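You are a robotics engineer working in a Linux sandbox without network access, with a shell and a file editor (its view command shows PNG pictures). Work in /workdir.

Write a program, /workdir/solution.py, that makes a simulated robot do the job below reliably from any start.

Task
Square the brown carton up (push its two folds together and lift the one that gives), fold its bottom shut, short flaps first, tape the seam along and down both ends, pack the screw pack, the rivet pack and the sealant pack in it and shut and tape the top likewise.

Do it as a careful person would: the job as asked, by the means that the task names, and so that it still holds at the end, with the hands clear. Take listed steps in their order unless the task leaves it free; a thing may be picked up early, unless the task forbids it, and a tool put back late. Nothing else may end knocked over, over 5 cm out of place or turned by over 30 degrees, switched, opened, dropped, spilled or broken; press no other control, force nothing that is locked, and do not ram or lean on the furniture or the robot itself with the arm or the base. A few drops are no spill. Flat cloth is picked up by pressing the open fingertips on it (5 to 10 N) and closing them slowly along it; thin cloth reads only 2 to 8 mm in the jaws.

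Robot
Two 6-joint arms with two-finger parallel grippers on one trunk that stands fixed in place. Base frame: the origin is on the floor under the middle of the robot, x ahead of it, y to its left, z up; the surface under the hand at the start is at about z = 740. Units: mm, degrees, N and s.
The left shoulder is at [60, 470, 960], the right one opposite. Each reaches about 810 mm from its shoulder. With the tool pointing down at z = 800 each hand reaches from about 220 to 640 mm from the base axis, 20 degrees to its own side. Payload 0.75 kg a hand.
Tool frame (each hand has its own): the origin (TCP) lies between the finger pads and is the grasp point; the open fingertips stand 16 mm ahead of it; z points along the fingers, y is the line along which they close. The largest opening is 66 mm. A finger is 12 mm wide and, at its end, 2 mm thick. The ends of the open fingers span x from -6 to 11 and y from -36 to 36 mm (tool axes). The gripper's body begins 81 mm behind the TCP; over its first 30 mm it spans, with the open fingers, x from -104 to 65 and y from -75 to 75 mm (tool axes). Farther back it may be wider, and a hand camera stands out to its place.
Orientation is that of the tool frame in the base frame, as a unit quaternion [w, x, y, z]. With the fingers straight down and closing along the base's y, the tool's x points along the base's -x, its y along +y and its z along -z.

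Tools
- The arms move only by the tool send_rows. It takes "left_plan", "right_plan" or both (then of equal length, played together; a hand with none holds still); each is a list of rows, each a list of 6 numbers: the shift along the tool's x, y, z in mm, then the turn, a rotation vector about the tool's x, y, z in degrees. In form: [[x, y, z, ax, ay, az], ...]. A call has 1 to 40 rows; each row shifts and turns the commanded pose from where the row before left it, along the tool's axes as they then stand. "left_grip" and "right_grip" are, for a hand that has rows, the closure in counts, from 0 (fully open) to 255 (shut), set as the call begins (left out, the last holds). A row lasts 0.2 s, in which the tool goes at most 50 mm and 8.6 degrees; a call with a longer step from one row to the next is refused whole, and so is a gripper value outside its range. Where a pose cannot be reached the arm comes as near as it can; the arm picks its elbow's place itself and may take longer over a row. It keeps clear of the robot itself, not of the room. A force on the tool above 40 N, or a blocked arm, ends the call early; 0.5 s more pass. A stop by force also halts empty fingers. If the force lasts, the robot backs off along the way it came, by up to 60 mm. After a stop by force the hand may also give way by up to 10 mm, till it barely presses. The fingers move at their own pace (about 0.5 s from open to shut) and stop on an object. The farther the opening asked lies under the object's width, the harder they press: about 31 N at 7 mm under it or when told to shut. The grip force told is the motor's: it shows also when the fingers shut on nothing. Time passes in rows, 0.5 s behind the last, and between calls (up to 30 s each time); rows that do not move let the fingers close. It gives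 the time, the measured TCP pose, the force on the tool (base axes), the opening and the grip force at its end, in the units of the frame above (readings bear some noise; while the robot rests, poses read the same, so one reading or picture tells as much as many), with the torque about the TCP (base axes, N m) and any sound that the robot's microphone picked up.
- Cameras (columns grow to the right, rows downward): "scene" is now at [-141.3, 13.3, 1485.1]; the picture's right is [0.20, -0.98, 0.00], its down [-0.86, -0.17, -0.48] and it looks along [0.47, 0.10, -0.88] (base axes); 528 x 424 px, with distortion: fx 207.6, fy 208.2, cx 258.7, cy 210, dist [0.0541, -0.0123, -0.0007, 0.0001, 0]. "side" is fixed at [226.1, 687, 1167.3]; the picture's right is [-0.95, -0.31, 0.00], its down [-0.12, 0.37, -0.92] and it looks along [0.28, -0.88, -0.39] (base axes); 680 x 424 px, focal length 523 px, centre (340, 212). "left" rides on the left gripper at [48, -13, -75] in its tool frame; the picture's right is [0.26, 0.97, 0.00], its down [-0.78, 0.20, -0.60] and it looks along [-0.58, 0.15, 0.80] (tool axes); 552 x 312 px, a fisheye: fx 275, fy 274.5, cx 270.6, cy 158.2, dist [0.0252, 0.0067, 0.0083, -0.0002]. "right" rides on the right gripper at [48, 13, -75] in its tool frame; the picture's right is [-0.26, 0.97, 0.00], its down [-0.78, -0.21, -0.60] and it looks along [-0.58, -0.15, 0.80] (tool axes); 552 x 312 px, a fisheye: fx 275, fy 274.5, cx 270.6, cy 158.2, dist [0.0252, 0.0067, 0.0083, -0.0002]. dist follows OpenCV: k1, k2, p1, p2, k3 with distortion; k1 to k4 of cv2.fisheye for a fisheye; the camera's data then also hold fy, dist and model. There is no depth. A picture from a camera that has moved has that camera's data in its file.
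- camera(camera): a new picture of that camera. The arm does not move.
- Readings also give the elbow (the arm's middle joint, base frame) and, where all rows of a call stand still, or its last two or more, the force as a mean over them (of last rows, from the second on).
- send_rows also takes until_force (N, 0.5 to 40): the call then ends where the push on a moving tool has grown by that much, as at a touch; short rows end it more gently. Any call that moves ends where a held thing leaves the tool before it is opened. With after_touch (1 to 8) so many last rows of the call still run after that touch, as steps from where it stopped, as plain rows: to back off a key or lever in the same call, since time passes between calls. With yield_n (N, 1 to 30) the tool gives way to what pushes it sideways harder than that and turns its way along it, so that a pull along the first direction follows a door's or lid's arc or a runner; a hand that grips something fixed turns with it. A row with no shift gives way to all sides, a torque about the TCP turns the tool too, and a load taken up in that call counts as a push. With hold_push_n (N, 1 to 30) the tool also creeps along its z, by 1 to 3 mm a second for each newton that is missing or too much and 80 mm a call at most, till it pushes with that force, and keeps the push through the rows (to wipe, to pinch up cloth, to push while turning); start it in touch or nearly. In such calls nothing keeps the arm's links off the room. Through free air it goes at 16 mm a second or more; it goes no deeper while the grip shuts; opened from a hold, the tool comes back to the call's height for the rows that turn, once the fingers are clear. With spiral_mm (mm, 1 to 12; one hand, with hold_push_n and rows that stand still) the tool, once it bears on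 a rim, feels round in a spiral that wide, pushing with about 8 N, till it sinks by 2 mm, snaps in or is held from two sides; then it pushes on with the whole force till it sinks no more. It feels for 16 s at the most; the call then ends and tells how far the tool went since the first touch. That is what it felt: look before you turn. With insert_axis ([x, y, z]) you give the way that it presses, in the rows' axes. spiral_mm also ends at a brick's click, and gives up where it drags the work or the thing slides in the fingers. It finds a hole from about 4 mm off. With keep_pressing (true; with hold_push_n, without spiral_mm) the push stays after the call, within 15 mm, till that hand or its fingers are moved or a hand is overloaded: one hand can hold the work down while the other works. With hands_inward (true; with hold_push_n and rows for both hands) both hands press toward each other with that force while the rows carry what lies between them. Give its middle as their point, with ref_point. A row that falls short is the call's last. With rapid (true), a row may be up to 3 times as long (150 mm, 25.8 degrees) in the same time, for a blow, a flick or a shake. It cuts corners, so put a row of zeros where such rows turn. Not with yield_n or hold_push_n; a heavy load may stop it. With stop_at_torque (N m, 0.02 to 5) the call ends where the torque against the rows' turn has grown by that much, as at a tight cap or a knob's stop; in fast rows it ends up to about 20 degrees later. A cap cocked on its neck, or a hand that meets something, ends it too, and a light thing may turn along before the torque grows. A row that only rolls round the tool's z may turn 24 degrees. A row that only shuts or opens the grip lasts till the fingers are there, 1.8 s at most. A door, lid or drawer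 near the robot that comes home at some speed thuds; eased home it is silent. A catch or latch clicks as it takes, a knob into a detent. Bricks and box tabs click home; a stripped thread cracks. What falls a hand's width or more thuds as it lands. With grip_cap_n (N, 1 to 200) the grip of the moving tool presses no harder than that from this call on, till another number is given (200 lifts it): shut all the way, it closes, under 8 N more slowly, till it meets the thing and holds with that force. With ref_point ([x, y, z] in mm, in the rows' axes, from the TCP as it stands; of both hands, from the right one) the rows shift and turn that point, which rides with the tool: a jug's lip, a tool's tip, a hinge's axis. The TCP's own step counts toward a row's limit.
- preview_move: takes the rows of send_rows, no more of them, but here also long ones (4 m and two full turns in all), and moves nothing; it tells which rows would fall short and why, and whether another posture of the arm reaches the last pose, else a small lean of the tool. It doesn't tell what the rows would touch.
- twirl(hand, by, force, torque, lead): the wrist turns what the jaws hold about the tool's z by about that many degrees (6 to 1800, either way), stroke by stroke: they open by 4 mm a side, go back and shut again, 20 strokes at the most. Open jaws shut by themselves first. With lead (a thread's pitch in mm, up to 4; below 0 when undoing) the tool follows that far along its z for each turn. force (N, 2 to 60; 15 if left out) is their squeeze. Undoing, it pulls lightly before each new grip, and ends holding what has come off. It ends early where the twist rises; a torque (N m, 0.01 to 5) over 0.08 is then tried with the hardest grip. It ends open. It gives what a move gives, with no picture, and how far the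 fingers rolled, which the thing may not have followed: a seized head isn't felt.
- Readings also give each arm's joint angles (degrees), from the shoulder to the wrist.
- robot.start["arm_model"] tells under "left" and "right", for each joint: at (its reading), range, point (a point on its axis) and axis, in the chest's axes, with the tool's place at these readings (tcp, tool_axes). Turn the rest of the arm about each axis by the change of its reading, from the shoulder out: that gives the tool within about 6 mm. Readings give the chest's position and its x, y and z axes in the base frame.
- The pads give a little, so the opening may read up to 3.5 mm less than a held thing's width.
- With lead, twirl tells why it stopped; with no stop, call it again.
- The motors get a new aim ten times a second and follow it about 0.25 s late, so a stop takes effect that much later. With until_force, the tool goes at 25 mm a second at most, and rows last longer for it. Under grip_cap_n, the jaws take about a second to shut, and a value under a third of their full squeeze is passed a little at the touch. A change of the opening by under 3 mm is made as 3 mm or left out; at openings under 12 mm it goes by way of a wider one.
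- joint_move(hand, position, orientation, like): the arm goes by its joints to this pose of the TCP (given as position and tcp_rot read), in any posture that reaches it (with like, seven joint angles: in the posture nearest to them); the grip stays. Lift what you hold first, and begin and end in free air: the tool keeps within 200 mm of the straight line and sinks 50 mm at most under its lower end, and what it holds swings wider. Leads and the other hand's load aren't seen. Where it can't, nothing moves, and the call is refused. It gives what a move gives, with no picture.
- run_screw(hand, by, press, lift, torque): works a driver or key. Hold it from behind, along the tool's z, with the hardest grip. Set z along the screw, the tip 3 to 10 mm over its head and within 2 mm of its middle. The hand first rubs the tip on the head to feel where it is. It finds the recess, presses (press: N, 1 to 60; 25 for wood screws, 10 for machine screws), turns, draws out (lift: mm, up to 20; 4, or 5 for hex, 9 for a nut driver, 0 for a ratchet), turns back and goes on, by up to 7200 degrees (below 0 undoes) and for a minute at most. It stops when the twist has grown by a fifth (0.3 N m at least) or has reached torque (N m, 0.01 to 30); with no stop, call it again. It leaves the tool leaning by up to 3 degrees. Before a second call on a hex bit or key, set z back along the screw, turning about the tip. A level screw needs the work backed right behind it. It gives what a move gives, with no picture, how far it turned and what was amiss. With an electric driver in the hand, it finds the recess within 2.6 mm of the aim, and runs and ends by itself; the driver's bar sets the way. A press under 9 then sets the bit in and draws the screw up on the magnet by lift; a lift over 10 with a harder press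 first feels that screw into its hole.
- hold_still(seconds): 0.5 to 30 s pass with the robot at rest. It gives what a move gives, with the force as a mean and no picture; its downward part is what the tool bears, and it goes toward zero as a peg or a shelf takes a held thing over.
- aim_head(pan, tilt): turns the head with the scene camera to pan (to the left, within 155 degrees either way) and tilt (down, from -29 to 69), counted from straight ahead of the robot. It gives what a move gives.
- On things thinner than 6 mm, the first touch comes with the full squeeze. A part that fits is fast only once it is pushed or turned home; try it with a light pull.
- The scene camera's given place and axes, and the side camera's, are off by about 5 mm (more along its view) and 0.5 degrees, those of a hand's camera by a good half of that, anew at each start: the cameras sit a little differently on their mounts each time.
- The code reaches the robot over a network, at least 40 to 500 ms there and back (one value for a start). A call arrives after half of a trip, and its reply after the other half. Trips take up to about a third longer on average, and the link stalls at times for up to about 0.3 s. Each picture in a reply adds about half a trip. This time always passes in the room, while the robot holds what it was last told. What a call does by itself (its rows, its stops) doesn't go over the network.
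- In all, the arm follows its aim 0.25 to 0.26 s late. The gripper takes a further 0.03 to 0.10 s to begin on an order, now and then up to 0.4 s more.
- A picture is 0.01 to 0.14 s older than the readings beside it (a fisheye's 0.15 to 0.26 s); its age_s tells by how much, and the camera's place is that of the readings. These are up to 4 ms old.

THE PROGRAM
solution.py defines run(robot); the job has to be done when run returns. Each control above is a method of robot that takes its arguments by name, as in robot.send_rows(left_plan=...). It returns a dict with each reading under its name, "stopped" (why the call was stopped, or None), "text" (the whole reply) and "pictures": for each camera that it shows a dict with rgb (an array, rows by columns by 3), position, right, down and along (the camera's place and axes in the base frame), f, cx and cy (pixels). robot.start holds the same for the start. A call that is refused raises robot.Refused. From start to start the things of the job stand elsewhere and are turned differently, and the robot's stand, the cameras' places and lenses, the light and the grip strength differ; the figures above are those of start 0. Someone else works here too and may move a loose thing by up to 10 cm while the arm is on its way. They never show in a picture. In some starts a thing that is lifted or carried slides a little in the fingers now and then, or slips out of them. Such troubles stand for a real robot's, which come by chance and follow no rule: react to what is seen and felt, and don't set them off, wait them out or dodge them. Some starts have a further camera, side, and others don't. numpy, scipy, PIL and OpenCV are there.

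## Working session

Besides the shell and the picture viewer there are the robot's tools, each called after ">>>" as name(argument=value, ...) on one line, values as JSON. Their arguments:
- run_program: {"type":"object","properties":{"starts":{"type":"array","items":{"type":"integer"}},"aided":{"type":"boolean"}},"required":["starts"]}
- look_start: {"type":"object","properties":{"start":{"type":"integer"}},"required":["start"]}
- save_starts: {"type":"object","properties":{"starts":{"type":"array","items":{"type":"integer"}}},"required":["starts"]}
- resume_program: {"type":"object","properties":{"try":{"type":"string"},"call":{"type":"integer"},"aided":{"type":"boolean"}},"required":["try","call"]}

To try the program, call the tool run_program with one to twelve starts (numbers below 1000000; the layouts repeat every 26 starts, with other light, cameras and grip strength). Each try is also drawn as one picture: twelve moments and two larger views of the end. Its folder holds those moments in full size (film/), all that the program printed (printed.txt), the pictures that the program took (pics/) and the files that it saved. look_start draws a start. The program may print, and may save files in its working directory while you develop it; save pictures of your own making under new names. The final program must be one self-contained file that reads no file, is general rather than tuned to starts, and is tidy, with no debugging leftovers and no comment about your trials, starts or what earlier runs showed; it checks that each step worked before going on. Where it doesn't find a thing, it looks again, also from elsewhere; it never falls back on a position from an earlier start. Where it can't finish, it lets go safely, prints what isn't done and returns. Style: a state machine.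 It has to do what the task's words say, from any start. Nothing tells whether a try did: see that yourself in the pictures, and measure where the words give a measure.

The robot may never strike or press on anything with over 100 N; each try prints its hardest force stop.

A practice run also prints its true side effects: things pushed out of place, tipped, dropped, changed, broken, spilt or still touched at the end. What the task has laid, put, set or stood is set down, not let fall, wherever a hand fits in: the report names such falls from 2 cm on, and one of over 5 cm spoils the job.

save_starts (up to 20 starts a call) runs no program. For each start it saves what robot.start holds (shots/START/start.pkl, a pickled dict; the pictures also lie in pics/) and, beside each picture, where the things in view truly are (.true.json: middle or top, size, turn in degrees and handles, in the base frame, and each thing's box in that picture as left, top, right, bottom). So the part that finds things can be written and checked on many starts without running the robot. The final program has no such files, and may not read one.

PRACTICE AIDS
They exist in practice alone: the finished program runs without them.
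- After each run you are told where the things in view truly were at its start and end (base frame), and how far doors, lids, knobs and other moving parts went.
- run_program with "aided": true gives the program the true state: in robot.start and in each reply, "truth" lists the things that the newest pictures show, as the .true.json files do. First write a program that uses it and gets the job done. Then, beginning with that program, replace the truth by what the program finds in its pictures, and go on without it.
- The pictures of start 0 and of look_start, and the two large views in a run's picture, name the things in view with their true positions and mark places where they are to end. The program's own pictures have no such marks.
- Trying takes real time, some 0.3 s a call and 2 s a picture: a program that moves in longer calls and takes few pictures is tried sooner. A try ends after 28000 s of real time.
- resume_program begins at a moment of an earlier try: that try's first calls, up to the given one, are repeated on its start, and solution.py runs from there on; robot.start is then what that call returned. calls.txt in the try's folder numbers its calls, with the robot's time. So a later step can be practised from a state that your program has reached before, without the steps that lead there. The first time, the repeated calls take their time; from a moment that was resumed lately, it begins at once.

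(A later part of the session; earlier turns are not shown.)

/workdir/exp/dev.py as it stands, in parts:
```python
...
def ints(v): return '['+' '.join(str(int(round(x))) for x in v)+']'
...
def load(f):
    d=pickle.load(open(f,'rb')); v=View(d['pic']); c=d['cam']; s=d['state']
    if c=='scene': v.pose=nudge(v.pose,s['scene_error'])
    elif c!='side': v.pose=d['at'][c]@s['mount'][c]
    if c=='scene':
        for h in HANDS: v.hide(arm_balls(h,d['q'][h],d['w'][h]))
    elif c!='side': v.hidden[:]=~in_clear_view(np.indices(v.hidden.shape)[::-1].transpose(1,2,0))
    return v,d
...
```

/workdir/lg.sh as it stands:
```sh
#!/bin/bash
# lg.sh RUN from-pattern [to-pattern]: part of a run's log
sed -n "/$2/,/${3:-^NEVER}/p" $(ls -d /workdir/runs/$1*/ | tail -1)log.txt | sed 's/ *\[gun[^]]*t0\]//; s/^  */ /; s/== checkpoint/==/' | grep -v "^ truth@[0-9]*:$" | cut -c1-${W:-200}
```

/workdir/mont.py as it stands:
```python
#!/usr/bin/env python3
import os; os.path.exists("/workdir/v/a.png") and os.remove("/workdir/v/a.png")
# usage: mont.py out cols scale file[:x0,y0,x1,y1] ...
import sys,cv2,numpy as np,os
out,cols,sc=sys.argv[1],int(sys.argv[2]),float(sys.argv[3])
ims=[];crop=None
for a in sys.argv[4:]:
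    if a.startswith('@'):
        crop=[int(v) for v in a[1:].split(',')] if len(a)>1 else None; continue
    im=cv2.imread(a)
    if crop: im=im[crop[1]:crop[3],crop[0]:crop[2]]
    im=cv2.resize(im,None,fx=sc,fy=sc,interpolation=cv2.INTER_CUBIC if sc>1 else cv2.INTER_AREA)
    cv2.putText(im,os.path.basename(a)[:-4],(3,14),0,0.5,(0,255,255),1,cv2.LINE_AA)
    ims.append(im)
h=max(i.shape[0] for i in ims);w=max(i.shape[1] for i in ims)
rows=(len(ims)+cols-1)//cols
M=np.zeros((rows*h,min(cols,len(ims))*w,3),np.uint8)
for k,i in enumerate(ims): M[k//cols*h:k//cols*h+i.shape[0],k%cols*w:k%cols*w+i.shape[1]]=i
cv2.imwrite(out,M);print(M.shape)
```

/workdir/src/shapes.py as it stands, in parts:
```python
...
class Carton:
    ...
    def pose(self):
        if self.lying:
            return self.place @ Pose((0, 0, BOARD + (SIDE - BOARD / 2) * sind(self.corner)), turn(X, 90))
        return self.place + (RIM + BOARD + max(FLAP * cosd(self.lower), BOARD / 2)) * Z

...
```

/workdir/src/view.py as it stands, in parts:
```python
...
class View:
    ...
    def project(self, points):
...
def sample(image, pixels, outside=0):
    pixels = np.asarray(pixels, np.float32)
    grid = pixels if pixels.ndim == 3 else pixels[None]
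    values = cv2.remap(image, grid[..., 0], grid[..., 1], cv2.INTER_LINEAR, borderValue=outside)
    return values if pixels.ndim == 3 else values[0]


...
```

```bash
cd /workdir && cat src/base.py src/arms.py
```

```text
import collections
import contextlib
import functools
import itertools
import re

import numpy as np
import cv2
from scipy.optimize import least_squares, minimize
from scipy.spatial.transform import Rotation

X, Y, Z = np.eye(3)
HANDS = ("left", "right")


def vec(*a):
    return np.array(a, float)


def unit(v):
    v = np.asarray(v, float)
    return v / np.linalg.norm(v)


def turn(axis, degrees):
    x, y, z = unit(axis)
    K = np.array([[0, -z, y], [z, 0, -x], [-y, x, 0]])
    return np.eye(3) + sind(degrees) * K + (1 - cosd(degrees)) * (K @ K)


def rotvec(R):
    return np.degrees(Rotation.from_matrix(R).as_rotvec())


def from_rotvec(w):
    return Rotation.from_rotvec(np.radians(w)).as_matrix()


def wrap(a, period=360.0):
    return (a + period / 2) % period - period / 2


def sind(a):
    return np.sin(np.radians(a))


def cosd(a):
    return np.cos(np.radians(a))


def heading(v):
    return np.degrees(np.arctan2(v[1], v[0]))


def axes(z, x=None, y=None):
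    """Orientation with the given z axis and its x (or y) axis as near as can be to the one given."""
    z = unit(z)
    y = unit(np.cross(z, x)) if y is None else unit(np.asarray(y) - z * (z @ np.asarray(y)))
    return np.column_stack([np.cross(y, z), y, z])


class Pose:
    wrench = np.zeros(6)

    def __init__(self, p=(0, 0, 0), R=None):
        self.p = np.array(p, float)
        self.R = np.eye(3) if R is None else np.array(R, float)

    def __matmul__(self, other):
        if isinstance(other, Pose):
            return Pose(self.p + self.R @ other.p, self.R @ other.R)
        return np.asarray(other, float) @ self.R.T + self.p

    def __add__(self, shift):
        return Pose(self.p + shift, self.R)

    def inv(self):
        return Pose(-self.R.T @ self.p, self.R.T)

    def toward(self, other, share):
        return Pose(self.p + share * (other.p - self.p), self.R @ from_rotvec(share * rotvec(self.R.T @ other.R)))

    def about(self, point, axis, degrees):
        T = turn(axis, degrees)
        return Pose(point + T @ (self.p - point), T @ self.R)

    def back(self, mm):
        return Pose(self.p - mm * self.R[:, 2], self.R)

    def pushing(self, force, point=None):
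        """The same pose, with the tool exerting a further force there (at a point; by default at the TCP)."""
        pose, lever = Pose(self.p, self.R), (np.zeros(3) if point is None else point - self.p) / 1000
        pose.wrench = self.wrench + np.r_[force, np.cross(lever, force)]
        return pose


# ---------------------------------------------------------------- arm geometry

UPPER_ARM, UPPER_BEND, FOREARM, WRIST_TO_TCP = 305.9, 11.31, 300.0, 199.8
JOINT_LOW = vec(-175, -104, 2, -175, -105, -175)
JOINT_HIGH = vec(175, 70, 178, 175, 126, 175)
SHOULDER = {"left": vec(60, 470, 960), "right": vec(60, -470, 960)}
MIRROR = {"left": vec(-1, 1, 1, -1, 1, -1), "right": np.ones(6)}


def arm_points(hand, q):
    """Elbow, wrist and tool pose for six joint angles."""
    q = q * MIRROR[hand]
    R = turn(Z, q[0]) @ turn(Y, q[1])
    elbow = SHOULDER[hand] + R @ turn(Y, UPPER_BEND) @ Z * UPPER_ARM
    R = R @ turn(Y, q[2])
    wrist = elbow + R[:, 2] * FOREARM
    R = R @ turn(Z, q[3]) @ turn(Y, q[4]) @ turn(Z, q[5])
    return elbow, wrist, Pose(wrist + R[:, 2] * WRIST_TO_TCP, R)


def joint_torques(hand, q, wrench):
    """Joint torques (N m) with which the tool exerts a force and a moment about its TCP."""
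    elbow, wrist, tool = arm_points(hand, q)
    side, forearm = turn(Z, q[0] * MIRROR[hand][0]) @ Y, unit(wrist - elbow)
    lines = np.array([Z, side, side, forearm, turn(forearm, q[3] * MIRROR[hand][3]) @ side, tool.R[:, 2]])
    levers = (tool.p - np.array([SHOULDER[hand], SHOULDER[hand], elbow, wrist, wrist, wrist])) / 1000
    return MIRROR[hand] * (lines * (np.cross(levers, wrench[:3]) + wrench[3:])).sum(1)


def postures(hand, pose):
    """Both wrist postures that put the tool at a pose; none if it is out of reach."""
    w = pose.p - pose.R[:, 2] * WRIST_TO_TCP - SHOULDER[hand]
    d = np.linalg.norm(w)
    if not 40 < d < UPPER_ARM + FOREARM:
        return []
    q1 = heading(w)
    at_shoulder = np.degrees(np.arccos((UPPER_ARM ** 2 + d * d - FOREARM ** 2) / (2 * UPPER_ARM * d)))
    at_elbow = np.degrees(np.arccos((d * d - UPPER_ARM ** 2 - FOREARM ** 2) / (2 * UPPER_ARM * FOREARM)))
    q2 = np.degrees(np.arctan2(np.hypot(w[0], w[1]), w[2])) - at_shoulder - UPPER_BEND
    q3 = at_elbow + UPPER_BEND
    M = (turn(Z, q1) @ turn(Y, q2 + q3)).T @ pose.R
    q5 = np.degrees(np.arccos(np.clip(M[2, 2], -1, 1)))
    q4, q6 = heading(M[:, 2]), heading((-M[2, 0], M[2, 1]))
    return [vec(q1, q2, q3, q4, q5, q6) * MIRROR[hand],
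            vec(q1, q2, q3, wrap(q4 + 180), -q5, wrap(q6 + 180)) * MIRROR[hand]]
# ---------------------------------------------------------------- moving the arms

OPEN, SHUT = 66.0, 0.0
GENTLY, HARDEST = 18, 200                           # caps on the grip's force
PARK = vec(0, -15, 85, 0, 95, 0)
FINGERTIP = vec(3, 0, 16)
STIFFNESS = vec(1.4, 4.2, 3.5, 1.15, 2.6, 0.5)      # N m for each degree that a joint gives way
FRICTION = vec(0.25, 0.7, 0.55, 0.25, 0.3, 0.4)     # degrees by which a joint trails its command
MOST_TRIM = vec(4, 2, 2, 3, 2, 3)


class Trouble(Exception):
    """A step cannot be done as planned."""


def check(condition, otherwise):
    if not condition:
        raise Trouble(otherwise)


def tip_at(point, R):
    """Tool pose that puts the middle between the fingertips at a point."""
    return Pose(np.asarray(point, float) - R @ FINGERTIP, R)


def sag(hand, q):
    """Degrees by which the joints give way under the part of the arm's weight that the motors do not make up for."""
    elbow, wrist, tool = arm_points(hand, q)
    return (joint_torques(hand, q, tool.pushing(3 * Z).pushing(4 * Z, wrist).wrench)
            + joint_torques(hand, q, tool.pushing(5 * Z, elbow).wrench) * (0, 1, 0, 0, 0, 0)) / STIFFNESS


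def in_rows(aims, longest):
    """The aims, each a pose for every hand, with more put between those that are too far apart for one row."""
    rows = aims[:1]
    for a, b in zip(aims, aims[1:]):
        steps = [a[h].inv() @ b[h] for h in a]
        count = 1 + int(max(max(np.linalg.norm(s.p) / longest, np.linalg.norm(rotvec(s.R)) / 8.5) for s in steps))
        rows += [{h: a[h].toward(b[h], k / count) for h in a} for k in range(1, count)] + [b]
    return rows


class Arms:
    """Moves the tools to true poses: the joints' zero errors, friction and give are made up for in the commands."""

    def __init__(self, robot):
        self.robot = robot
        self.zero, self.give, self.drift = ({h: np.zeros(6) for h in HANDS} for _ in range(3))
        self.friction, self.opening, self.trim = {h: FRICTION for h in HANDS}, {h: OPEN for h in HANDS}, {}
        self.read(robot.start)
        self.command, self.goal, self.unsettled = {}, {}, set()
        self.resume(*HANDS)

    def read(self, reply):
        self.angles = {h: np.delete(np.array(reply[h + "_joint angles"], float), 2) for h in HANDS}
        self.force = {h: np.array(reply[h + "_contact_force"], float) for h in HANDS}
        self.width = {h: reply[h + "_gripper_width"] for h in HANDS}
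        self.stopped = reply.get("stopped")
        self.heard = " ".join(line for line in reply.get("text", "").splitlines() if "heard" in line)

    def joints(self, hand):
        """The true joint angles."""
        return self.angles[hand] + self.zero[hand]

    def at(self, hand):
        return arm_points(hand, self.joints(hand))[2]

    def aim(self, hand):
        return arm_points(hand, self.goal[hand])[2]

    def miss(self, hand):
        return np.linalg.norm(self.at(hand).p - self.aim(hand).p)

    def parked(self, hand):
        return np.abs(self.goal[hand] - PARK).max() < 5

    def solve(self, hand, pose, near, margin=2.0):
        """The joint angles within their ranges that reach a pose and are nearest to `near`; None if there are none."""
        options = [wrap(q - self.zero[hand]) for q in postures(hand, pose)]
        options = [q + self.zero[hand] for q in options if (q > JOINT_LOW + margin).all() and (q < JOINT_HIGH - margin).all()]
        return min(options, key=lambda q: np.abs(q - near).sum(), default=None)

    def posture(self, hand, pose, near=PARK):
        q = self.solve(hand, pose, near)
        if q is None:
            raise Trouble(f"the {hand} hand cannot get to {pose.p.round()}")
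        return q

    def leg(self, now, goals, step, swing):
        """Joint angles, row by row, that take the hands to their next waypoints together.

        A pose is approached along a straight line, a set of joint angles by turning the joints evenly."""
        count = 1
        while True:
            rows, worst = {}, 0.0
            for h, goal in goals.items():
                rows[h], q = [], now[h]
                begin = before = arm_points(h, q)[2]
                for share in np.arange(1, count + 1) / count:
                    if isinstance(goal, Pose):
                        pose = begin.toward(goal, share)
                        after = self.solve(h, pose, q)
                        if after is None or count > 60 and np.abs(after - q).max() > 60:
                            raise Trouble(f"the {h} hand cannot get to {goal.p.round()}")
                    else:
                        after = now[h] + share * (goal - now[h])
                        pose = arm_points(h, after)[2]
                    worst = max(worst, np.linalg.norm(pose.p - before.p) / step, np.abs(after - q).max() / 15,
                                np.linalg.norm(rotvec(before.R.T @ pose.R)) / swing)
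                    rows[h].append(after)
                    q, before = after, pose
            if worst <= 1.02:
                return rows
            count = int(np.ceil(count * worst))

    def plan(self, paths, step, swing):
        """The poses to command, row by row, for the hands' waypoints; and the goal, give and drift at their end."""
        now, give, drift = ({h: state[h] for h in paths} for state in (self.goal, self.give, self.drift))
        lines = {h: [] for h in paths}
        for k in range(max(map(len, paths.values()), default=0)):
            goals = {h: path[min(k, len(path) - 1)] for h, path in paths.items()}
            for h, rows in self.leg(now, goals, step, swing).items():
                wanted = joint_torques(h, rows[-1], getattr(goals[h], "wrench", Pose.wrench)) / STIFFNESS + self.trim.get(h, 0)
                for share, q in zip(np.arange(1, len(rows) + 1) / len(rows), rows):
                    now[h], drift[h] = q, np.clip(drift[h] + (q - now[h]), -1, 1)
                    q = q + give[h] + share * (wanted - give[h]) + drift[h] * self.friction[h] + sag(h, q) - self.zero[h]
                    q[2] = max(q[2], UPPER_BEND + 6)
                    lines[h].append(arm_points(h, np.clip(q, JOINT_LOW + 0.5, JOINT_HIGH - 0.5))[2])
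                give[h] = wanted
        return lines, (now, give, drift)

    def move(self, step=35.0, swing=7.0, grip=None, squeeze=HARDEST, wait=0, trim=None, **paths):
        """Sends the hands along their waypoints; `grip` gives openings in mm. False if the move was cut short."""
        self.trim = trim or {}
        lines, ends = self.plan({h: p if isinstance(p, list) else [p] for h, p in paths.items()}, step, swing)
        grips = {h + "_grip": int(round(255 * (1 - opening / OPEN))) for h, opening in (grip or {}).items()}
        grips.update(dict(grip_cap_n=squeeze) if grip else {})
        self.opening.update(grip or {})
        still = {h: self.command[h] for h in grip or {}}
        queue = [{**still, **dict(zip(lines, poses))} for poses in zip(*lines.values())]
        queue += (queue[-1:] or [still]) * max(wait, not queue)
        heard = ""
        for _ in range(20):
            queue = in_rows([{h: self.command[h] for h in queue[0]}, *queue], min(2 * step + 5, 49))
            steps = {h: [a[h].inv() @ b[h] for a, b in zip(queue, queue[1:41])] for h in queue[0]}
            reply = self.robot.send_rows(**grips, **{h + "_plan": [[*s.p.tolist(), *rotvec(s.R).tolist()] for s in steps[h]] for h in steps})
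            self.read(reply)
            self.heard = heard = heard + self.heard
            if self.stopped or "out of reach" in reply["text"]:
                self.resume(*[h for h in HANDS if h in steps or h in str(self.stopped)])
                brushed = re.search(r"row (\d+) \((left|right) hand\): the held thing left", reply["text"])
                if not brushed or self.opening[brushed[2]] == SHUT:
                    return False
                queue = queue[min(int(brushed[1]), len(queue) - 1):]
                continue
            self.command.update(queue[:41][-1])
            queue = queue[41:]
            if not queue:
                for state, end in zip((self.goal, self.give, self.drift), ends):
                    state.update(end)
                return True
        return False

    def go(self, *limits, **more):
        """A move that has to get to its end. A wrist that has caught at its straight pose is sent on from there."""
        done = self.move(*limits, **more)
        ends = {h: more[h][-1] if isinstance(more[h], list) else more[h] for h in HANDS if h in more}
        free = {h: q for h, q in ends.items() if not isinstance(q, Pose)}
        for again in range(5):
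            if done and all(np.abs(self.joints(h) - q).max() < 25 for h, q in free.items()):
                return self.settle(*free) if again else None
            check(not self.stopped and len(free) == len(ends), "an arm was stopped on its way")
            self.resume(*free)
            done = self.move(*limits, **free)
        raise Trouble("a wrist does not come round")

    def resume(self, *hands):
        """Takes up from where the hands have been left, which is somewhat below their commands."""
        for hand in hands:
            q = self.goal[hand] = self.joints(hand)
            self.command[hand], self.give[hand] = arm_points(hand, q + 0.6 * sag(hand, q) - self.zero[hand])[2], np.zeros(6)
            self.unsettled.add(hand)

    def withdraw(self, hand, back, height):
        """Eases a hand off what it touches, back along its fingers and then up to a height, as far as it can get."""
        pose, way = self.aim(hand), [self.goal[hand]]
        for goal in (pose.back(back / 2), *[pose.back(back) + up * Z for up in np.arange(0, max(height - pose.back(back).p[2], 1), 30)]):
            q = self.solve(hand, goal, way[-1])
            if q is not None and np.abs(q - way[-1]).max() < 70:
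                way.append(q)
        self.move(20, **{hand: way})

    def steer(self, hand, pose, times=1):
        """Takes a hand to a pose close by; by what it has fallen short so far is added to the command."""
        for _ in range(times):
            trim = np.clip(self.trim.get(hand, 0) + self.goal[hand] - self.joints(hand), -MOST_TRIM, MOST_TRIM)
            self.go(12, 5, trim={hand: trim}, **{hand: pose})
            if self.miss(hand) < 3:
                break

    def settle(self, *hands):
        """In free air: comes up to the present aim from both sides, to learn the friction and what a stop has left in the command."""
        aims, errors = {h: self.goal[h] for h in hands if h in self.unsettled}, []
        for side in (1, -1) if aims else ():
            self.move(step=20, swing=4, **{h: [q + side * vec(2, -3, 3, 3, 3, 3), q] for h, q in aims.items()})
            errors.append({h: self.joints(h) - q for h, q in aims.items()})
        for h, q in aims.items():
            commanded = q + self.drift[h] * self.friction[h] + sag(h, q) - self.zero[h]
            self.command[h] = arm_points(h, commanded + (errors[0][h] + errors[1][h]) / 2)[2]
            self.friction[h] = np.clip(self.friction[h] + 0.35 * self.drift[h] * (errors[0][h] - errors[1][h]), 0, 2 * FRICTION)
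            self.unsettled.discard(h)
```

```bash
cd /workdir && cat src/shapes.py src/fit.py src/flaps.py
```

```text
# ---------------------------------------------------------------- shapes of things

BENCH, TABLE = 740.0, 833.0             # heights of the work bench and of the robot's own table
BOARD, FLAP = 3.6, 86.0
END, SIDE, RIM = 121.8, 86.8, 46.8      # from the carton's middle to its end walls, long walls and short flaps' creases
LEFT, RIGHT, NEAR, FAR = range(4)
PACKS = {"screw pack": vec(50, 26, 20), "rivet pack": vec(35, 24, 18), "sealant pack": vec(67.5, 20, 17)}
GUN = "tape gun"
CORNERS = np.array(list(itertools.product((-1, 1), repeat=3)), float)


def on_bench(x, y, yaw):
    return Pose((x, y, BENCH), turn(Z, yaw))


def yaw_of(pose):
    return heading(pose.R[:, 0])


class Block:
    """A box, given by the pose of its middle and its half sizes."""

    def __init__(self, pose, half):
        self.pose, self.half = pose, np.asarray(half, float)

    def corners(self):
        return self.pose @ (CORNERS * self.half)

    def footprint(self):
        """Points all over its middle plane."""
        x, y = np.meshgrid(*(np.linspace(-h, h, 2 + int(h / 10)) for h in self.half[:2]))
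        return self.pose @ np.stack([x.ravel(), y.ravel(), 0 * x.ravel()], 1)

    def distance(self, points):
        d = np.abs((points - self.pose.p) @ self.pose.R) - self.half
        return (np.linalg.norm(np.maximum(d, 0), axis=-1) + np.minimum(d.max(-1), 0)).min()


ROBOT_TABLE = Block(Pose((-300, 0, TABLE - 100)), (500, 900, 100))


def clearance(points, blocks):
    return min((block.distance(points) for block in blocks), default=np.inf)


def pack_block(name, pose):
    return Block(pose + PACKS[name][2] * Z, PACKS[name])


def flat_block(pose):
    return Block(pose @ Pose((86, 0, 10)), (208, 137, 10))


def gun_blocks(pose):
    return [Block(pose @ Pose(middle), half) for middle, half in
            (((37, 9, 0), (50, 52, 29)), ((-85, -18, 0), (70, 12, 29)), ((115, -35, 0), (40, 30, 29)))]


@functools.cache
def hand_points(opening):
    """Points on the surface of a gripper, in its tool frame."""
    g = opening / 2
    parts = [[(16, -2, 10, s * g, s * (g + 2)), (-21, -14, 17, s * (g + 4), s * (g + 16)), (-72, -24, 26, s * (g + 8), s * (g + 36))]
             for s in (-1, 1)]
    parts += [[(-77, -30, 30, -62, 62), (-98, -32, 32, -62, 62)], [(-70, 36, 62, -24, 24), (-95, 36, 65, -24, 24)],
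              [(-96, -104, -65, -21, 21), (-136, -110, -36, -21, 21)], [(-98, -36, 22, -25, 25), (-160, -28, 28, -28, 28), (-220, -28, 28, -28, 28)]]
    slices = [np.add(a, f * np.subtract(b, a)) for part in parts for a, b in zip(part, part[1:]) for f in np.linspace(0, 1, 4)]
    return np.array([(x, y, z) for z, x0, x1, y0, y1 in slices for x in np.linspace(x0, x1, 3) for y in np.linspace(y0, y1, 2 + int(abs(y1 - y0) / 40))])


def arm_balls(hand, q, opening):
    """Centres and radii of balls that cover an arm."""
    elbow, wrist, tool = arm_points(hand, q)
    links = [*np.linspace(SHOULDER[hand] - 110 * Z, SHOULDER[hand], 4), *np.linspace(SHOULDER[hand], elbow, 10), *np.linspace(elbow, wrist, 10), tool.back(150).p]
    return [(p, 50) for p in links] + [(p, 14) for p in tool @ hand_points(round(opening))]


class Carton:
    """The opened carton. Its frame lies amid the walls: x along the long ones, y across them, z toward the `upper` flaps.

    `corner` is the angle between the near and the left wall. Flaps are listed left, right, near, far; 90 is shut."""

    def __init__(self, place, lying=0, corner=90.0, upper=(0, 0, 0, 0), lower=0.0):
        self.place, self.lying, self.corner, self.upper, self.lower = place, lying, corner, np.array(upper, float), lower

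    def but(self, **changes):
        return Carton(**{**vars(self), **changes})

    def pose(self):
        if self.lying:
            return self.place @ Pose((0, 0, BOARD + (SIDE - BOARD / 2) * sind(self.corner)), turn(X, 90))
        return self.place + (RIM + BOARD + max(FLAP * cosd(self.lower), BOARD / 2)) * Z

    def top(self):
        return self.pose() + RIM * Z

    def across(self):
        return vec(cosd(self.corner), sind(self.corner), 0)

    def panels(self):
        """The four walls, each followed by its upper and its lower flap."""
        pose, across, panels = self.pose(), self.across(), []
        for k, (middle, along) in enumerate(((-120 * X, across), (120 * X, -across), (-85 * across, -X), (85 * across, X))):
            out, length, crease = np.cross(Z, along), (85, 120)[k // 2], RIM + BOARD * (k // 2)
            wall = pose @ Pose(middle + out * BOARD / 2, np.column_stack([along, out, Z]))
            panels.append(Block(wall, (length + BOARD / 2, BOARD / 2, crease)))
            for s, angle in ((1, self.upper[k]), (-1, self.lower)):
                flap = wall @ Pose((0, 0, s * crease), turn(X, s * angle)) @ Pose((0, 0, s * FLAP / 2))
                panels.append(Block(flap, (length - 3, BOARD / 2, FLAP / 2)))
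        return panels
# ---------------------------------------------------------------- fitting solid things to pictures

def silhouette(view, solids):
    """How many of some convex solids, each given by its corners, cover each pixel; two at the most."""
    blank = np.zeros(view.light.shape, np.uint8)
    hulls = [cv2.convexHull((16 * view.project(corners)).astype(np.int32)) for corners in solids]
    return np.minimum(sum(cv2.fillConvexPoly(blank.copy(), hull, 1, shift=4) for hull in hulls), 2)


class Fit:
    """Fits a thing to the pixels of its colour. `solids` gives its convex parts for the numbers x, y, yaw and maybe more."""

    def __init__(self, view, colour, solids):
        self.view, self.colour, self.solids = view, colour.astype(np.float32), solids

    def slide(self, numbers, reach):
        """The best place within some millimetres for the silhouette as it is, and its score."""
        view, solids = self.view, self.solids(*numbers)
        cover, middle = silhouette(view, solids), np.concatenate(solids).mean(0)
        around = cv2.distanceTransform((cover == 0).astype(np.uint8), cv2.DIST_L2, 3) < 20 * view.scale(middle)
        (u, v, w, h), r = cv2.boundingRect(around.astype(np.uint8)), int(reach * view.scale(middle))
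        if not w:
            return 0.0, numbers
        evidence = np.pad((self.colour - 0.4) * (1 - view.hidden), r)[v:v + h + 2 * r, u:u + w + 2 * r]
        pattern = np.where(cover > 0, cover, -1.5 * around)[v:v + h, u:u + w].astype(np.float32)
        _, score, _, corner = cv2.minMaxLoc(cv2.matchTemplate(evidence, pattern, cv2.TM_CCORR))
        shift = view.at_height(view.project(middle) + corner - r, middle[2]) - middle
        return score, np.r_[numbers[:2] + shift[:2], numbers[2:]]

    def search(self, guesses, reach):
        rough = sorted((self.slide(vec(*guess), reach) for guess in guesses), key=lambda found: -found[0])
        return max((self.slide(numbers, 15) for _, numbers in rough[:20]), key=lambda found: found[0])[1]

    def rim(self, numbers):
        """Unhidden points of the silhouette's rim, as weights of the solids' corners, with their pixels and outward normals."""
        view, solids = self.view, self.solids(*numbers)
        corners, first, weights, normals = np.concatenate(solids), 0, [], []
        pixels, one = view.project(corners), np.eye(len(corners))
        for solid in solids:
            hull = first + cv2.convexHull(pixels[first:first + len(solid)].astype(np.float32), returnPoints=False).ravel()
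            for a, b in zip(hull, np.roll(hull, -1)):
                du, dv = pixels[b] - pixels[a]
                count = int(np.hypot(du, dv) / 2.5)
                weights += [one[a] + (k + 0.5) / count * (one[b] - one[a]) for k in range(count)]
                normals += [unit((dv, -du)) for _ in range(count)]
            first += len(solid)
        weights, normals = np.array(weights), np.array(normals)
        pixels = view.project(weights @ corners)
        covered = sample(silhouette(view, solids), pixels + (1.5 + 3 * view.scale(corners[0])) * normals) > 0
        free = ~covered & (sample(view.hidden, pixels + 2 * normals, 1) + sample(view.hidden, pixels - 2 * normals, 1) < 0.5)
        return weights[free], pixels[free], normals[free]

    def refine(self, numbers, spread):
        """The numbers with which the rim lies on the colour's border, and the share of the rim that then does."""
        view, start, share = self.view, numbers, 0.0
        near = 1 + view.scale(self.solids(*numbers)[0][0])
        for reach in near * vec(5, 3, 2, 2):
            weights, pixels, normals = self.rim(numbers)
            if len(pixels) < 10:
                return numbers, 0.0
            scan = Scan(pixels, normals, reach)
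            at_border = ramp(np.maximum(scan(self.colour, -2), scan(self.colour, -3.5)) - scan(self.colour, 2.5), 0.1, 0.5)
            step = np.linalg.norm(scan(view.hues, 0.75) - scan(view.hues, -0.75), axis=2)
            i, found, normals = scan.best(np.sqrt(step) * at_border * (scan(view.hidden, 2) < 0.5), 0.25)
            errors = lambda n: ((view.project(weights[i] @ np.concatenate(self.solids(*n))) - found) * normals).sum(1)
            numbers = least_squares(lambda n: np.r_[errors(n) * 3 / reach, (n - start) / spread], numbers, loss="cauchy", x_scale=spread, max_nfev=8).x
            share = (np.abs(errors(numbers)) < near).sum() / len(pixels)
        return numbers, share


def colour_of(name, view, place):
    """How much each pixel has the colour of a pack or of the gun's red parts, judged against what lies around a place."""
    def around(image, percent):
        return np.percentile(np.r_[0, (values := view.ground_map(image * (1 - view.hidden), place, (160, 160), 5))[values != 0]], percent)

    if name == GUN:
        return ramp(view.red - view.yellow, 0.3, 0.6)
    if name == "rivet pack":
        return ramp(view.yellow - 1.5 * view.red, 0.15, 0.5) * ramp(view.red, -0.05, 0.05)
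    if name == "screw pack":
        return ramp(around(view.brown, 50) - view.brown, 0.12, 0.35) * ramp(view.light, 0.15, 0.3)
    white = view.light * (np.abs(view.brown) < 0.22)
    dim, bright = around(white, (50, 98))
    return ramp(white, 0.8 * dim + 0.2 * bright, 0.45 * dim + 0.55 * bright + 1e-3)


def coloured_parts(name, pose):
    if name == GUN:
        handle = np.concatenate([CORNERS * half for half in ((64, 11.5, 11.4), (64, 7.5, 15.4))]) + (-86.7, -18, 0)
        return [pose @ handle, pose @ [(36.5 + 37 * cosd(a), 9.7 + 37 * sind(a), 24.5) for a in range(0, 360, 15)]]
    corners = pack_block(name, pose).corners()
    return [corners, corners[1::2]]


def find_thing(view, name, guess, reach, yaws):
    """Pose of a pack or the gun near a guess, on the same level, and how well it fits."""
    level = lambda x, y, yaw: Pose((x, y, guess.p[2]), turn(Z, yaw))
    fit = Fit(view, colour_of(name, view, guess), lambda *numbers: coloured_parts(name, level(*numbers)))
    numbers = vec(*guess.p[:2], yaw_of(guess))
    for far in (reach, 20):
        numbers = fit.search([(*numbers[:2], yaw_of(guess) + yaw) for yaw in yaws], far)
    numbers, share = fit.refine(numbers, vec(20, 20, 10))
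    return level(*numbers), share


def find_carton(view, guess, reach, yaws=(0,), corners=(0,)):
    """The carton near a guess, with its flaps as in that, and how well it fits."""
    shape = lambda x, y, yaw, corner=guess.corner: guess.but(place=on_bench(x, y, yaw), corner=corner)
    fit = Fit(view, view.card_in_glare, lambda *numbers: [panel.corners() for panel in shape(*numbers).panels()])
    count = 3 + (len(corners) > 1)
    numbers = fit.search([(*guess.place.p[:2], yaw_of(guess.place) + yaw, guess.corner + corner)[:count] for yaw in yaws for corner in corners], reach)
    numbers, share = fit.refine(numbers, vec(20, 20, 8, 10)[:count])
    return shape(*numbers), share


def support(view, carton):
    """By how many pixels of a carton's silhouette those that look like cardboard outnumber the others."""
    covered = silhouette(view, [panel.corners() for panel in carton.panels()]) > 0
    return ((2 * view.card_in_glare - 1) * (1 - view.hidden))[covered].sum()
# ---------------------------------------------------------------- tool poses
# Frames of the carton have x along the seam to the right, y away from the robot and z up; `top` lies amid its upper opening.
# The left hand works the left short flap and the near long one, the right hand the other two.

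OWN_SIDE = {"left": -1, "right": 1}
ROLLER, ROLLER_RADIUS = vec(141.5, -51, 0), 12.5      # these points are in the tape gun's frame
AT_WALL = END + BOARD / 2 + ROLLER_RADIUS
GUN_HANDLE, GUN_BALANCE, GUN_WEIGHT = vec(-43, -17.9, -2), vec(20, 0, 0), 4.5
PAD_TWIST = 3.5                                       # degrees of the gun's twist that prise the fingers apart by 1 mm


def slanted(hand, tilt, camera_side=-X):
    """A tool that points down and leans out over its own end of the carton."""
    return axes((-OWN_SIDE[hand] * sind(tilt), 0, -cosd(tilt)), x=camera_side)


def touching(frame, point, R, force=(0, 0, 0)):
    """Tool pose with the fingertips exerting a force at a point, all given in a frame."""
    return (frame @ tip_at(point, R)).pushing(frame.R @ force, frame @ point)


def on_pack(pack, pitch=0, lean=0, roll=0):
    """The jaws close across a pack; the tool is pitched along it, and leans across it where that is the only way to reach."""
    R = turn(X, lean) @ turn(Y, pitch) @ turn(Z, roll) @ axes(-Z, x=X)
    return pack @ Pose(max(22, 17 + abs(lean) / 3) * Z - R @ (3, 0, 9), R)


def on_flat(point, force=(0, 0, 0)):
    """The right hand's fingertips on a point of the flat carton, the tool leaning toward its shoulder."""
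    out = (point - SHOULDER["right"]) * (1, 1, 0)
    tilt = np.interp(np.linalg.norm(out), (480, 720), (5, 45))
    return touching(Pose(), point, axes(sind(tilt) * unit(out) - cosd(tilt) * Z, x=-out), force)


def on_left_fold(flat, gap=0.0, height=0.0, tilt=36, force=(0, 0, 0)):
    """One of the left hand's fingertips rests on the bench; the other, a board's thickness above, meets the fold at its crease."""
    return touching(flat, vec(-END - 2 - gap, 0, 2.7 + height), slanted("left", tilt, -Y), force)


def on_right_fold(flat, corner, tilt, force=0.0, gap=0.0):
    """The sides of the right hand's fingers bear on the fold that rises, pushing along the carton's diagonal."""
    fold, R = vec(END, 0, 4) + (np.interp(corner, (20, 80), (168, 175)) + gap) * vec(cosd(corner), 0, sind(corner)), slanted("right", tilt, X)
    contact = vec(np.interp(corner, (20, 60), (-5, -7)), 0, np.interp(corner, (20, 60), (9, 0)))
    return (flat @ Pose(fold - R @ contact, R)).pushing(-force * flat.R @ vec(cosd(corner / 2), 0, sind(corner / 2)))


def pinching(carton, x=25, tilt=20):
    """The right hand holds the far flap from above."""
    return carton.pose() @ Pose(85 * carton.across() + (x, BOARD / 2, RIM + 36), slanted("right", tilt, X))


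def on_left_wall(carton, gap=0.0):
    wall = carton.top() @ Pose(-120 * X, turn(Z, carton.corner - 90))
    return touching(wall, vec(-BOARD - 2 - gap, -40, -20), turn(Z, 45 - carton.corner / 2) @ slanted("left", 80))


def on_short_flap(top, hand, angle, y=0.0, tilt=None, gap=4.0, force=0.0):
    s = OWN_SIDE[hand]
    along, inward = vec(-s * sind(angle), 0, cosd(angle)), vec(-s * cosd(angle), 0, -sind(angle))
    point = vec(s * END, y, 0) + np.interp(angle, (30, 80), (70, 55)) * along - gap * inward
    return touching(top, point, slanted(hand, tilt or 48 - angle / 6), force * inward)


def on_long_flap(top, hand, angle, spread=0.0, gap=6.0, force=0.0):
    """With the fingers spread, only the outer one bears on the flap."""
    s = OWN_SIDE[hand]
    along, inward = vec(0, -s * sind(angle), cosd(angle)), vec(0, -s * cosd(angle), -sind(angle))
    point = vec(s * 80, s * (SIDE - spread / 2), BOARD) + np.interp(angle, (20, 80), (66, 54)) * along - gap * inward
    return touching(top, point, slanted(hand, 35), force * inward)


def forking(top, hand, angle, force=0.0):
    """The jaws lie on both faces of the long flap, and the inner finger bears on the short flap."""
    s = OWN_SIDE[hand]
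    point = vec(s * (END - 45 * sind(angle)), s * SIDE, 7 + 45 * cosd(angle) - 10 * (angle < 0))
    return touching(top, point, slanted(hand, 50), -force * Z)


def bending(top, hand, angle, loose=0.0, force=0.0):
    """The fork turned in about the long flap's crease; a loose one reaches deeper and keeps its inner finger at the wall."""
    s = OWN_SIDE[hand]
    fork = forking(top, hand, 90 + 8 * loose * ramp(angle, 45, 25)) + s * 4 * loose * top.R[:, 1]
    return fork.about(top @ (0, s * SIDE, BOARD), top.R[:, 0], s * angle).pushing(-force * Z)


def on_near_flap(top):
    return touching(top, vec(-93, -SIDE, 63), slanted("left", 50))


def on_far_corner(top, height=0.0, force=0.0):
    """The left hand lies low behind the seam and holds the shut carton down."""
    return touching(top, vec(-95, 58, 12.4 + height), turn(Z, -34) @ slanted("left", 70), -force * Z)


def on_end_wall(place, hand, y, z, roll, gap=0.0, force=0.0):
    s = OWN_SIDE[hand]
    R = turn(Z, -max(s, 0) * (2 + gap / 4)) @ turn(Y, -5 * s) @ turn(X, roll) @ axes(-s * X, x=-Z)
    return touching(place, vec(s * (END + 3 + gap), y, z), R, -s * force * X)


def by_end_wall(top, hand, gap, height, force=0.0):
    s = OWN_SIDE[hand]
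    return touching(top, vec(s * (END + 5 + gap), 0, height - 35), slanted(hand, 55), -s * force * X)


def holding_gun(gun, droop=0.0, along=0.0, across=0.0):
    return gun @ Pose(GUN_HANDLE - (along, 0, across), axes((sind(droop), 0, -cosd(droop)), x=X)).back(9)


def propping_gun(angle, droop=0.0, height=0.0):
    """The gun points down toward the right shoulder at an angle, with its nose at a height over the bench."""
    handle = SHOULDER["right"] * (1, 1, 0) + turn(Z, -5) @ (500, 0, BENCH + 197 * sind(angle) + 25 * cosd(angle) + height)
    gun = Pose(handle, turn(Z, 175) @ turn(Y, angle)) @ Pose(-GUN_HANDLE)
    return holding_gun(gun, droop)


def rolling(top, seat, twist, x, z, lean, push=(0, 0)):
    """The gun's roller lies across the seam at x, z over the shut flaps and pushes along x and z; its handle leans to the left."""
    R, roller = top.R @ axes(-Y, x=(sind(lean), 0, -cosd(lean))), top @ (x, 0, z + 1.5 * BOARD)
    gun = Pose(roller - R @ ROLLER, R)
    tool = holding_gun(gun, *seat).about(gun @ GUN_HANDLE, R[:, 2], twist)
    return tool.pushing(GUN_WEIGHT * Z, gun @ GUN_BALANCE).pushing(top.R @ (push[0], 0, push[1]), roller)


def roller_height(top, tool, seat, twist):
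    gun = tool @ holding_gun(Pose(), *seat).inv()
    return (gun.about(gun @ GUN_HANDLE, gun.R[:, 2], -twist) @ ROLLER - top.p)[2] - 1.5 * BOARD
```

```bash
cd /workdir && cat exp/evaltape.py | head -50; grep -n -B6 "tape \[" runs/090_start26/log.txt | cut -c1-140 | head -30; ls runs/090_start26 | grep right | tail -12
```

```text
import sys; sys.path.insert(0,'/workdir/exp')
from aid import *
np.set_printoptions(precision=2)
for f in sorted(sum((glob.glob(f'/workdir/runs/{r}*/p[0-9]*_[lr]*.pkl') for r in sys.argv[1:]),[])):
    v,d=load(f); c=d['state']['carton']; h=d['cam']
    if c is None or c.upper[2]<80 or d['w'][h]<60 or np.linalg.norm(v.pose.p-c.top().p)>290: continue
    top,s=c.top(),OWN_SIDE[h]; o=''
    for path in ([(s*x,2*BOARD) for x in (0,35,70,100)],[(s*(END+2),-z) for z in (10,20,30,40,50)]):
        b=sample(v.brown,v.project(top@[[(x,y,z) for y in range(-75,76,5)] for x,z in path])); side=np.r_[b[:,:7].ravel(),b[:,-7:].ravel()]; ref=np.median(side[side>.11])
        o+=f' ref {ref:.2f} '+ints(100*(np.median(b[:,11:20],1)/ref-1))
    print(f[14:17],f[23:-4],o)
260-== checkpoint 261 after return_gun
261--- check_seam
262-      recognise True:4687/0.84 False:4552/0.81
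263-   truth@262: Kbf=90 [carton 340 -196 876 y-73 t90] fbf=90 [gun 475 -537 769 y-5 t0]
264-#263 t546 L[375 -8 970] e[-5 1 0] a1 F[-5 5 0] w66
265-#266 t551 L[374 470 1177] e[0 0 2] a0 F[4 0 2] w66
266:      tape [175 184 185 182 232 229 231]
267-#267 t554 R[485 -341 963] e[1 -2 2] a1 F[-10 0 0] w66
268-#270 t559 R[376 -468 1176] e[2 2 1] a1 F[4 -1 3] w66
269:      tape [147 144 131 102 307 308 311]
--
347-== checkpoint 339 after return_gun
348--- check_seam
349-      recognise True:4703/0.84 False:4585/0.83
350-   truth@340: Kbf=90 [carton 342 -198 876 y-73 t90] fbf=90 [gun 477 -535 769 y-3 t0]
351-#341 t728 L[376 -11 971] e[-5 0 0] a1 F[-6 5 0] w66
352-#344 t733 L[371 470 1176] e[-3 0 1] a0 F[4 0 3] w66
353:      tape [178 182 187 181 228 230 229]
354-#345 t736 R[487 -338 969] e[2 2 7] a2 F[-9 1 0] w66
355-#348 t741 R[372 -467 1182] e[-2 3 8] a1 F[4 -1 5] w66
356:      tape [143 136 117 91 313 308 308]
--
376-== checkpoint 362 after recover
377--- check_seam
378-      recognise True:4750/0.86 False:4633/0.81
379-   truth@363: Kbf=90 [carton 336 -181 876 y-72 t90] fbf=90 [gun 477 -535 769 y-3 t0] rbf=90 rw=90
380-#364 t771 L[367 5 975] e[-4 2 2] a1 F[-5 5 -1] w66
381-#367 t776 L[372 470 1175] e[-2 0 0] a1 F[4 0 3] w66
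382:      tape [178 180 187 179 213 215 217]
383-#368 t779 R[484 -318 968] e[1 2 7] a2 F[-9 0 0] w66
p290_right.pkl
p290_right.png
p297_right.pkl
p297_right.png
p302_right.pkl
p302_right.png
p331_right.pkl
p331_right.png
p347_right.pkl
p347_right.png
p370_right.pkl
p370_right.png
```

```bash
cd /workdir && for s in 26 27 37 28 36 32; do echo $s $(grep -B1 "tape \[" runs/090_start$s/log.txt | grep '^#' | cut -d' ' -f1 | tr '\n' ' '); done
```

```text
26 #266 #270 #344 #348 #367 #371
27 #251 #255 #284 #288 #317 #321
37 #245 #249 #320 #324 #396 #400
28 #253 #257 #443 #514 #587 #591
36 #265 #269 #461 #465
32 #272 #276 #468 #472
```

```bash
cd /workdir && ./mont.py v/a.png 3 1 runs/090_start26/p269_right.png runs/090_start27/p254_right.png runs/090_start37/p248_right.png runs/090_start36/p268_right.png runs/090_start28/p442_left.png runs/090_start28/p586_left.png
```

```text
(624, 1656, 3)
```

View /workdir/v/a.png

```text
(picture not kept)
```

```bash
cd /workdir && cp -r src src_bak12 && cat > exp/evaltape.py <<'EOF'
import sys; sys.path.insert(0,'/workdir/exp')
from aid import *
np.set_printoptions(precision=2)
for f in sorted(sum((glob.glob(f'/workdir/runs/{r}*/p[0-9]*_[lr]*.pkl') for r in sys.argv[1:]),[])):
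    v,d=load(f); c=d['state']['carton']; h=d['cam']
    if c is None or c.upper[2]<80 or d['w'][h]<60 or np.linalg.norm(v.pose.p-c.top().p)>290: continue
    top,s=c.top(),OWN_SIDE[h]; o=''
    for path in ([(s*x,2*BOARD) for x in (5,35,70,100)],[(s*(END+2),-z) for z in (10,20,30)]):
        px=v.project(top@[[(x,y,z) for y in range(-75,76,5)] for x,z in path])
        b=sample(v.brown,px); ok=np.r_[b[:,:7].ravel(),b[:,-7:].ravel()]>.11
        for im in (v.brown,v.light):
            b=sample(im,px); side=np.r_[b[:,:7].ravel(),b[:,-7:].ravel()]; ref=np.median(side[ok])
            o+=' '+ints(100*(np.median(b[:,11:20],1)/ref-1))
    print(f[14:17],f[23:-4],o)
EOF
python exp/evaltape.py 090 | awk 'NR%2==0 || /28\//'; W=150 ./lg.sh 090_start28 "checkpoint 421" "checkpoint 43"
```

```text
090 26/p269_right  [47 44 31 2] [21 19 22 28] [207 209 211] [4 4 4]
090 26/p347_right  [43 36 16 -9] [20 19 23 31] [213 209 208] [6 6 5]
090 26/p370_right  [47 42 22 -7] [20 20 24 30] [206 206 202] [4 4 4]
090 27/p254_right  [28 26 14 -11] [22 21 21 27] [178 173 167] [12 11 11]
090 27/p287_right  [28 24 9 -18] [21 21 22 25] [181 178 173] [10 10 10]
090 27/p320_right  [27 24 13 -13] [22 21 22 24] [178 176 175] [11 10 10]
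090 28/p252_left  [70 75 76 61] [11 10 7 6] [144 145 144] [31 31 31]
090 28/p256_right  [47 46 36 19] [13 12 12 18] [213 218 216] [9 7 8]
090 28/p442_left  [79 81 75 57] [15 13 7 5] [-4 -4 -4] [-19 -17 -15]
090 28/p513_left  [81 81 68 49] [15 13 6 6] [-6 -7 -7] [-19 -17 -15]
090 28/p586_left  [79 79 69 48] [16 12 6 5] [94 97 100] [-11 -10 -7]
090 28/p590_right  [62 62 54 42] [11 9 10 12] [211 212 212] [12 12 13]
090 32/p275_right  [48 49 44 26] [12 11 10 11] [181 177 184] [9 9 8]
090 32/p471_right  [60 57 54 38] [13 12 10 10] [174 173 169] [12 12 11]
090 36/p268_right  [44 44 39 28] [14 13 14 15] [237 236 234] [10 10 10]
090 36/p464_right  [61 62 63 60] [13 13 12 9] [245 243 245] [13 13 13]
090 37/p248_right  [28 24 9 -17] [18 18 19 26] [241 234 233] [9 7 7]
090 37/p323_right  [29 25 13 -12] [19 19 21 27] [236 232 228] [10 9 8]
090 37/p399_right  [28 26 15 -7] [19 19 19 25] [230 228 225] [11 10 10]
== 421 after tape_seam
-- tape_left_end
#422 t932 R[312 127 916] e[-6 7 -4] a1 F[1 13 -8] w22 g22
#423 t933 R[318 119 921] e[-1 2 1] a0 F[1 13 -9] w23 g22
#424 t934 R[319 117 922] e[0 -1 1] a0 F[0 13 -8] w24 g22
#425 t934 R[319 117 921] e[0 -1 1] a0 F[-1 11 -9] w25 g22 heard: snap, rip
#426 t936 R[319 120 932] e[0 1 -10] a1 F[0 1 -7] w25 g22
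#427 t944 L[373 470 1177] e[-1 0 2] a0 F[0 -1 -4] w30
#428 t948 R[341 49 998] e[2 4 -3] a1 F[1 9 -7] w24 g22 heard: snap
#429 t952 R[437 -314 1109] e[2 1 1] a0 F[5 5 -5] w22 g22
== 430 after tape_left_end
```

```bash
cd /workdir && cat roller.py | head -40
```

```text
#!/usr/bin/env python3
# true roller place in the carton's top frame for each picture of a run
import sys; sys.path.insert(0,'/workdir/exp')
from aid import *
for r in sys.argv[1:]:
  C=None
  for f in sorted(glob.glob(f'/workdir/runs/{r}*/p[0-9]*.pkl')):
    d=pickle.load(open(f,'rb')); S=d['truth']; t=S.get('red tape gun')
    if 'brown carton' in S: C=truth_carton(S,off=0*X)
    if not t or t['centre'][2]<800 or not C or abs(t['tilt']-90)>20: continue
    top=C.top()+1.5*BOARD*Z; c,h=top.inv()@t['centre'],top.inv()@t['handles'][0]
    lean=np.degrees(np.arctan2((c-h)[0],(h-c)[2])-np.arctan2(17.5,94)); R=axes(-Y,x=(sind(lean),0,-cosd(lean)))
    T=top.inv()@d['at']['right']; tl=np.degrees(np.arctan2(T.R[0,0],-T.R[2,0])); p=c+R@ROLLER; g=T@holding_gun(Pose()).inv()
    print(f.split('/')[-2][:3],f.split('/')[-1][:4],'roller',ints(p),'wall gap %.0f top gap %.0f lean %.0f tool %.0f'%(abs(p[0])-END-BOARD/2-ROLLER_RADIUS,p[2]-ROLLER_RADIUS,lean,tl),'grip off',ints(c+R@GUN_HANDLE-g@GUN_HANDLE),'w%.0f'%d['w']['right'],'carton off',ints((top.inv()@d['state']['carton'].top()).p[:2]))
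```

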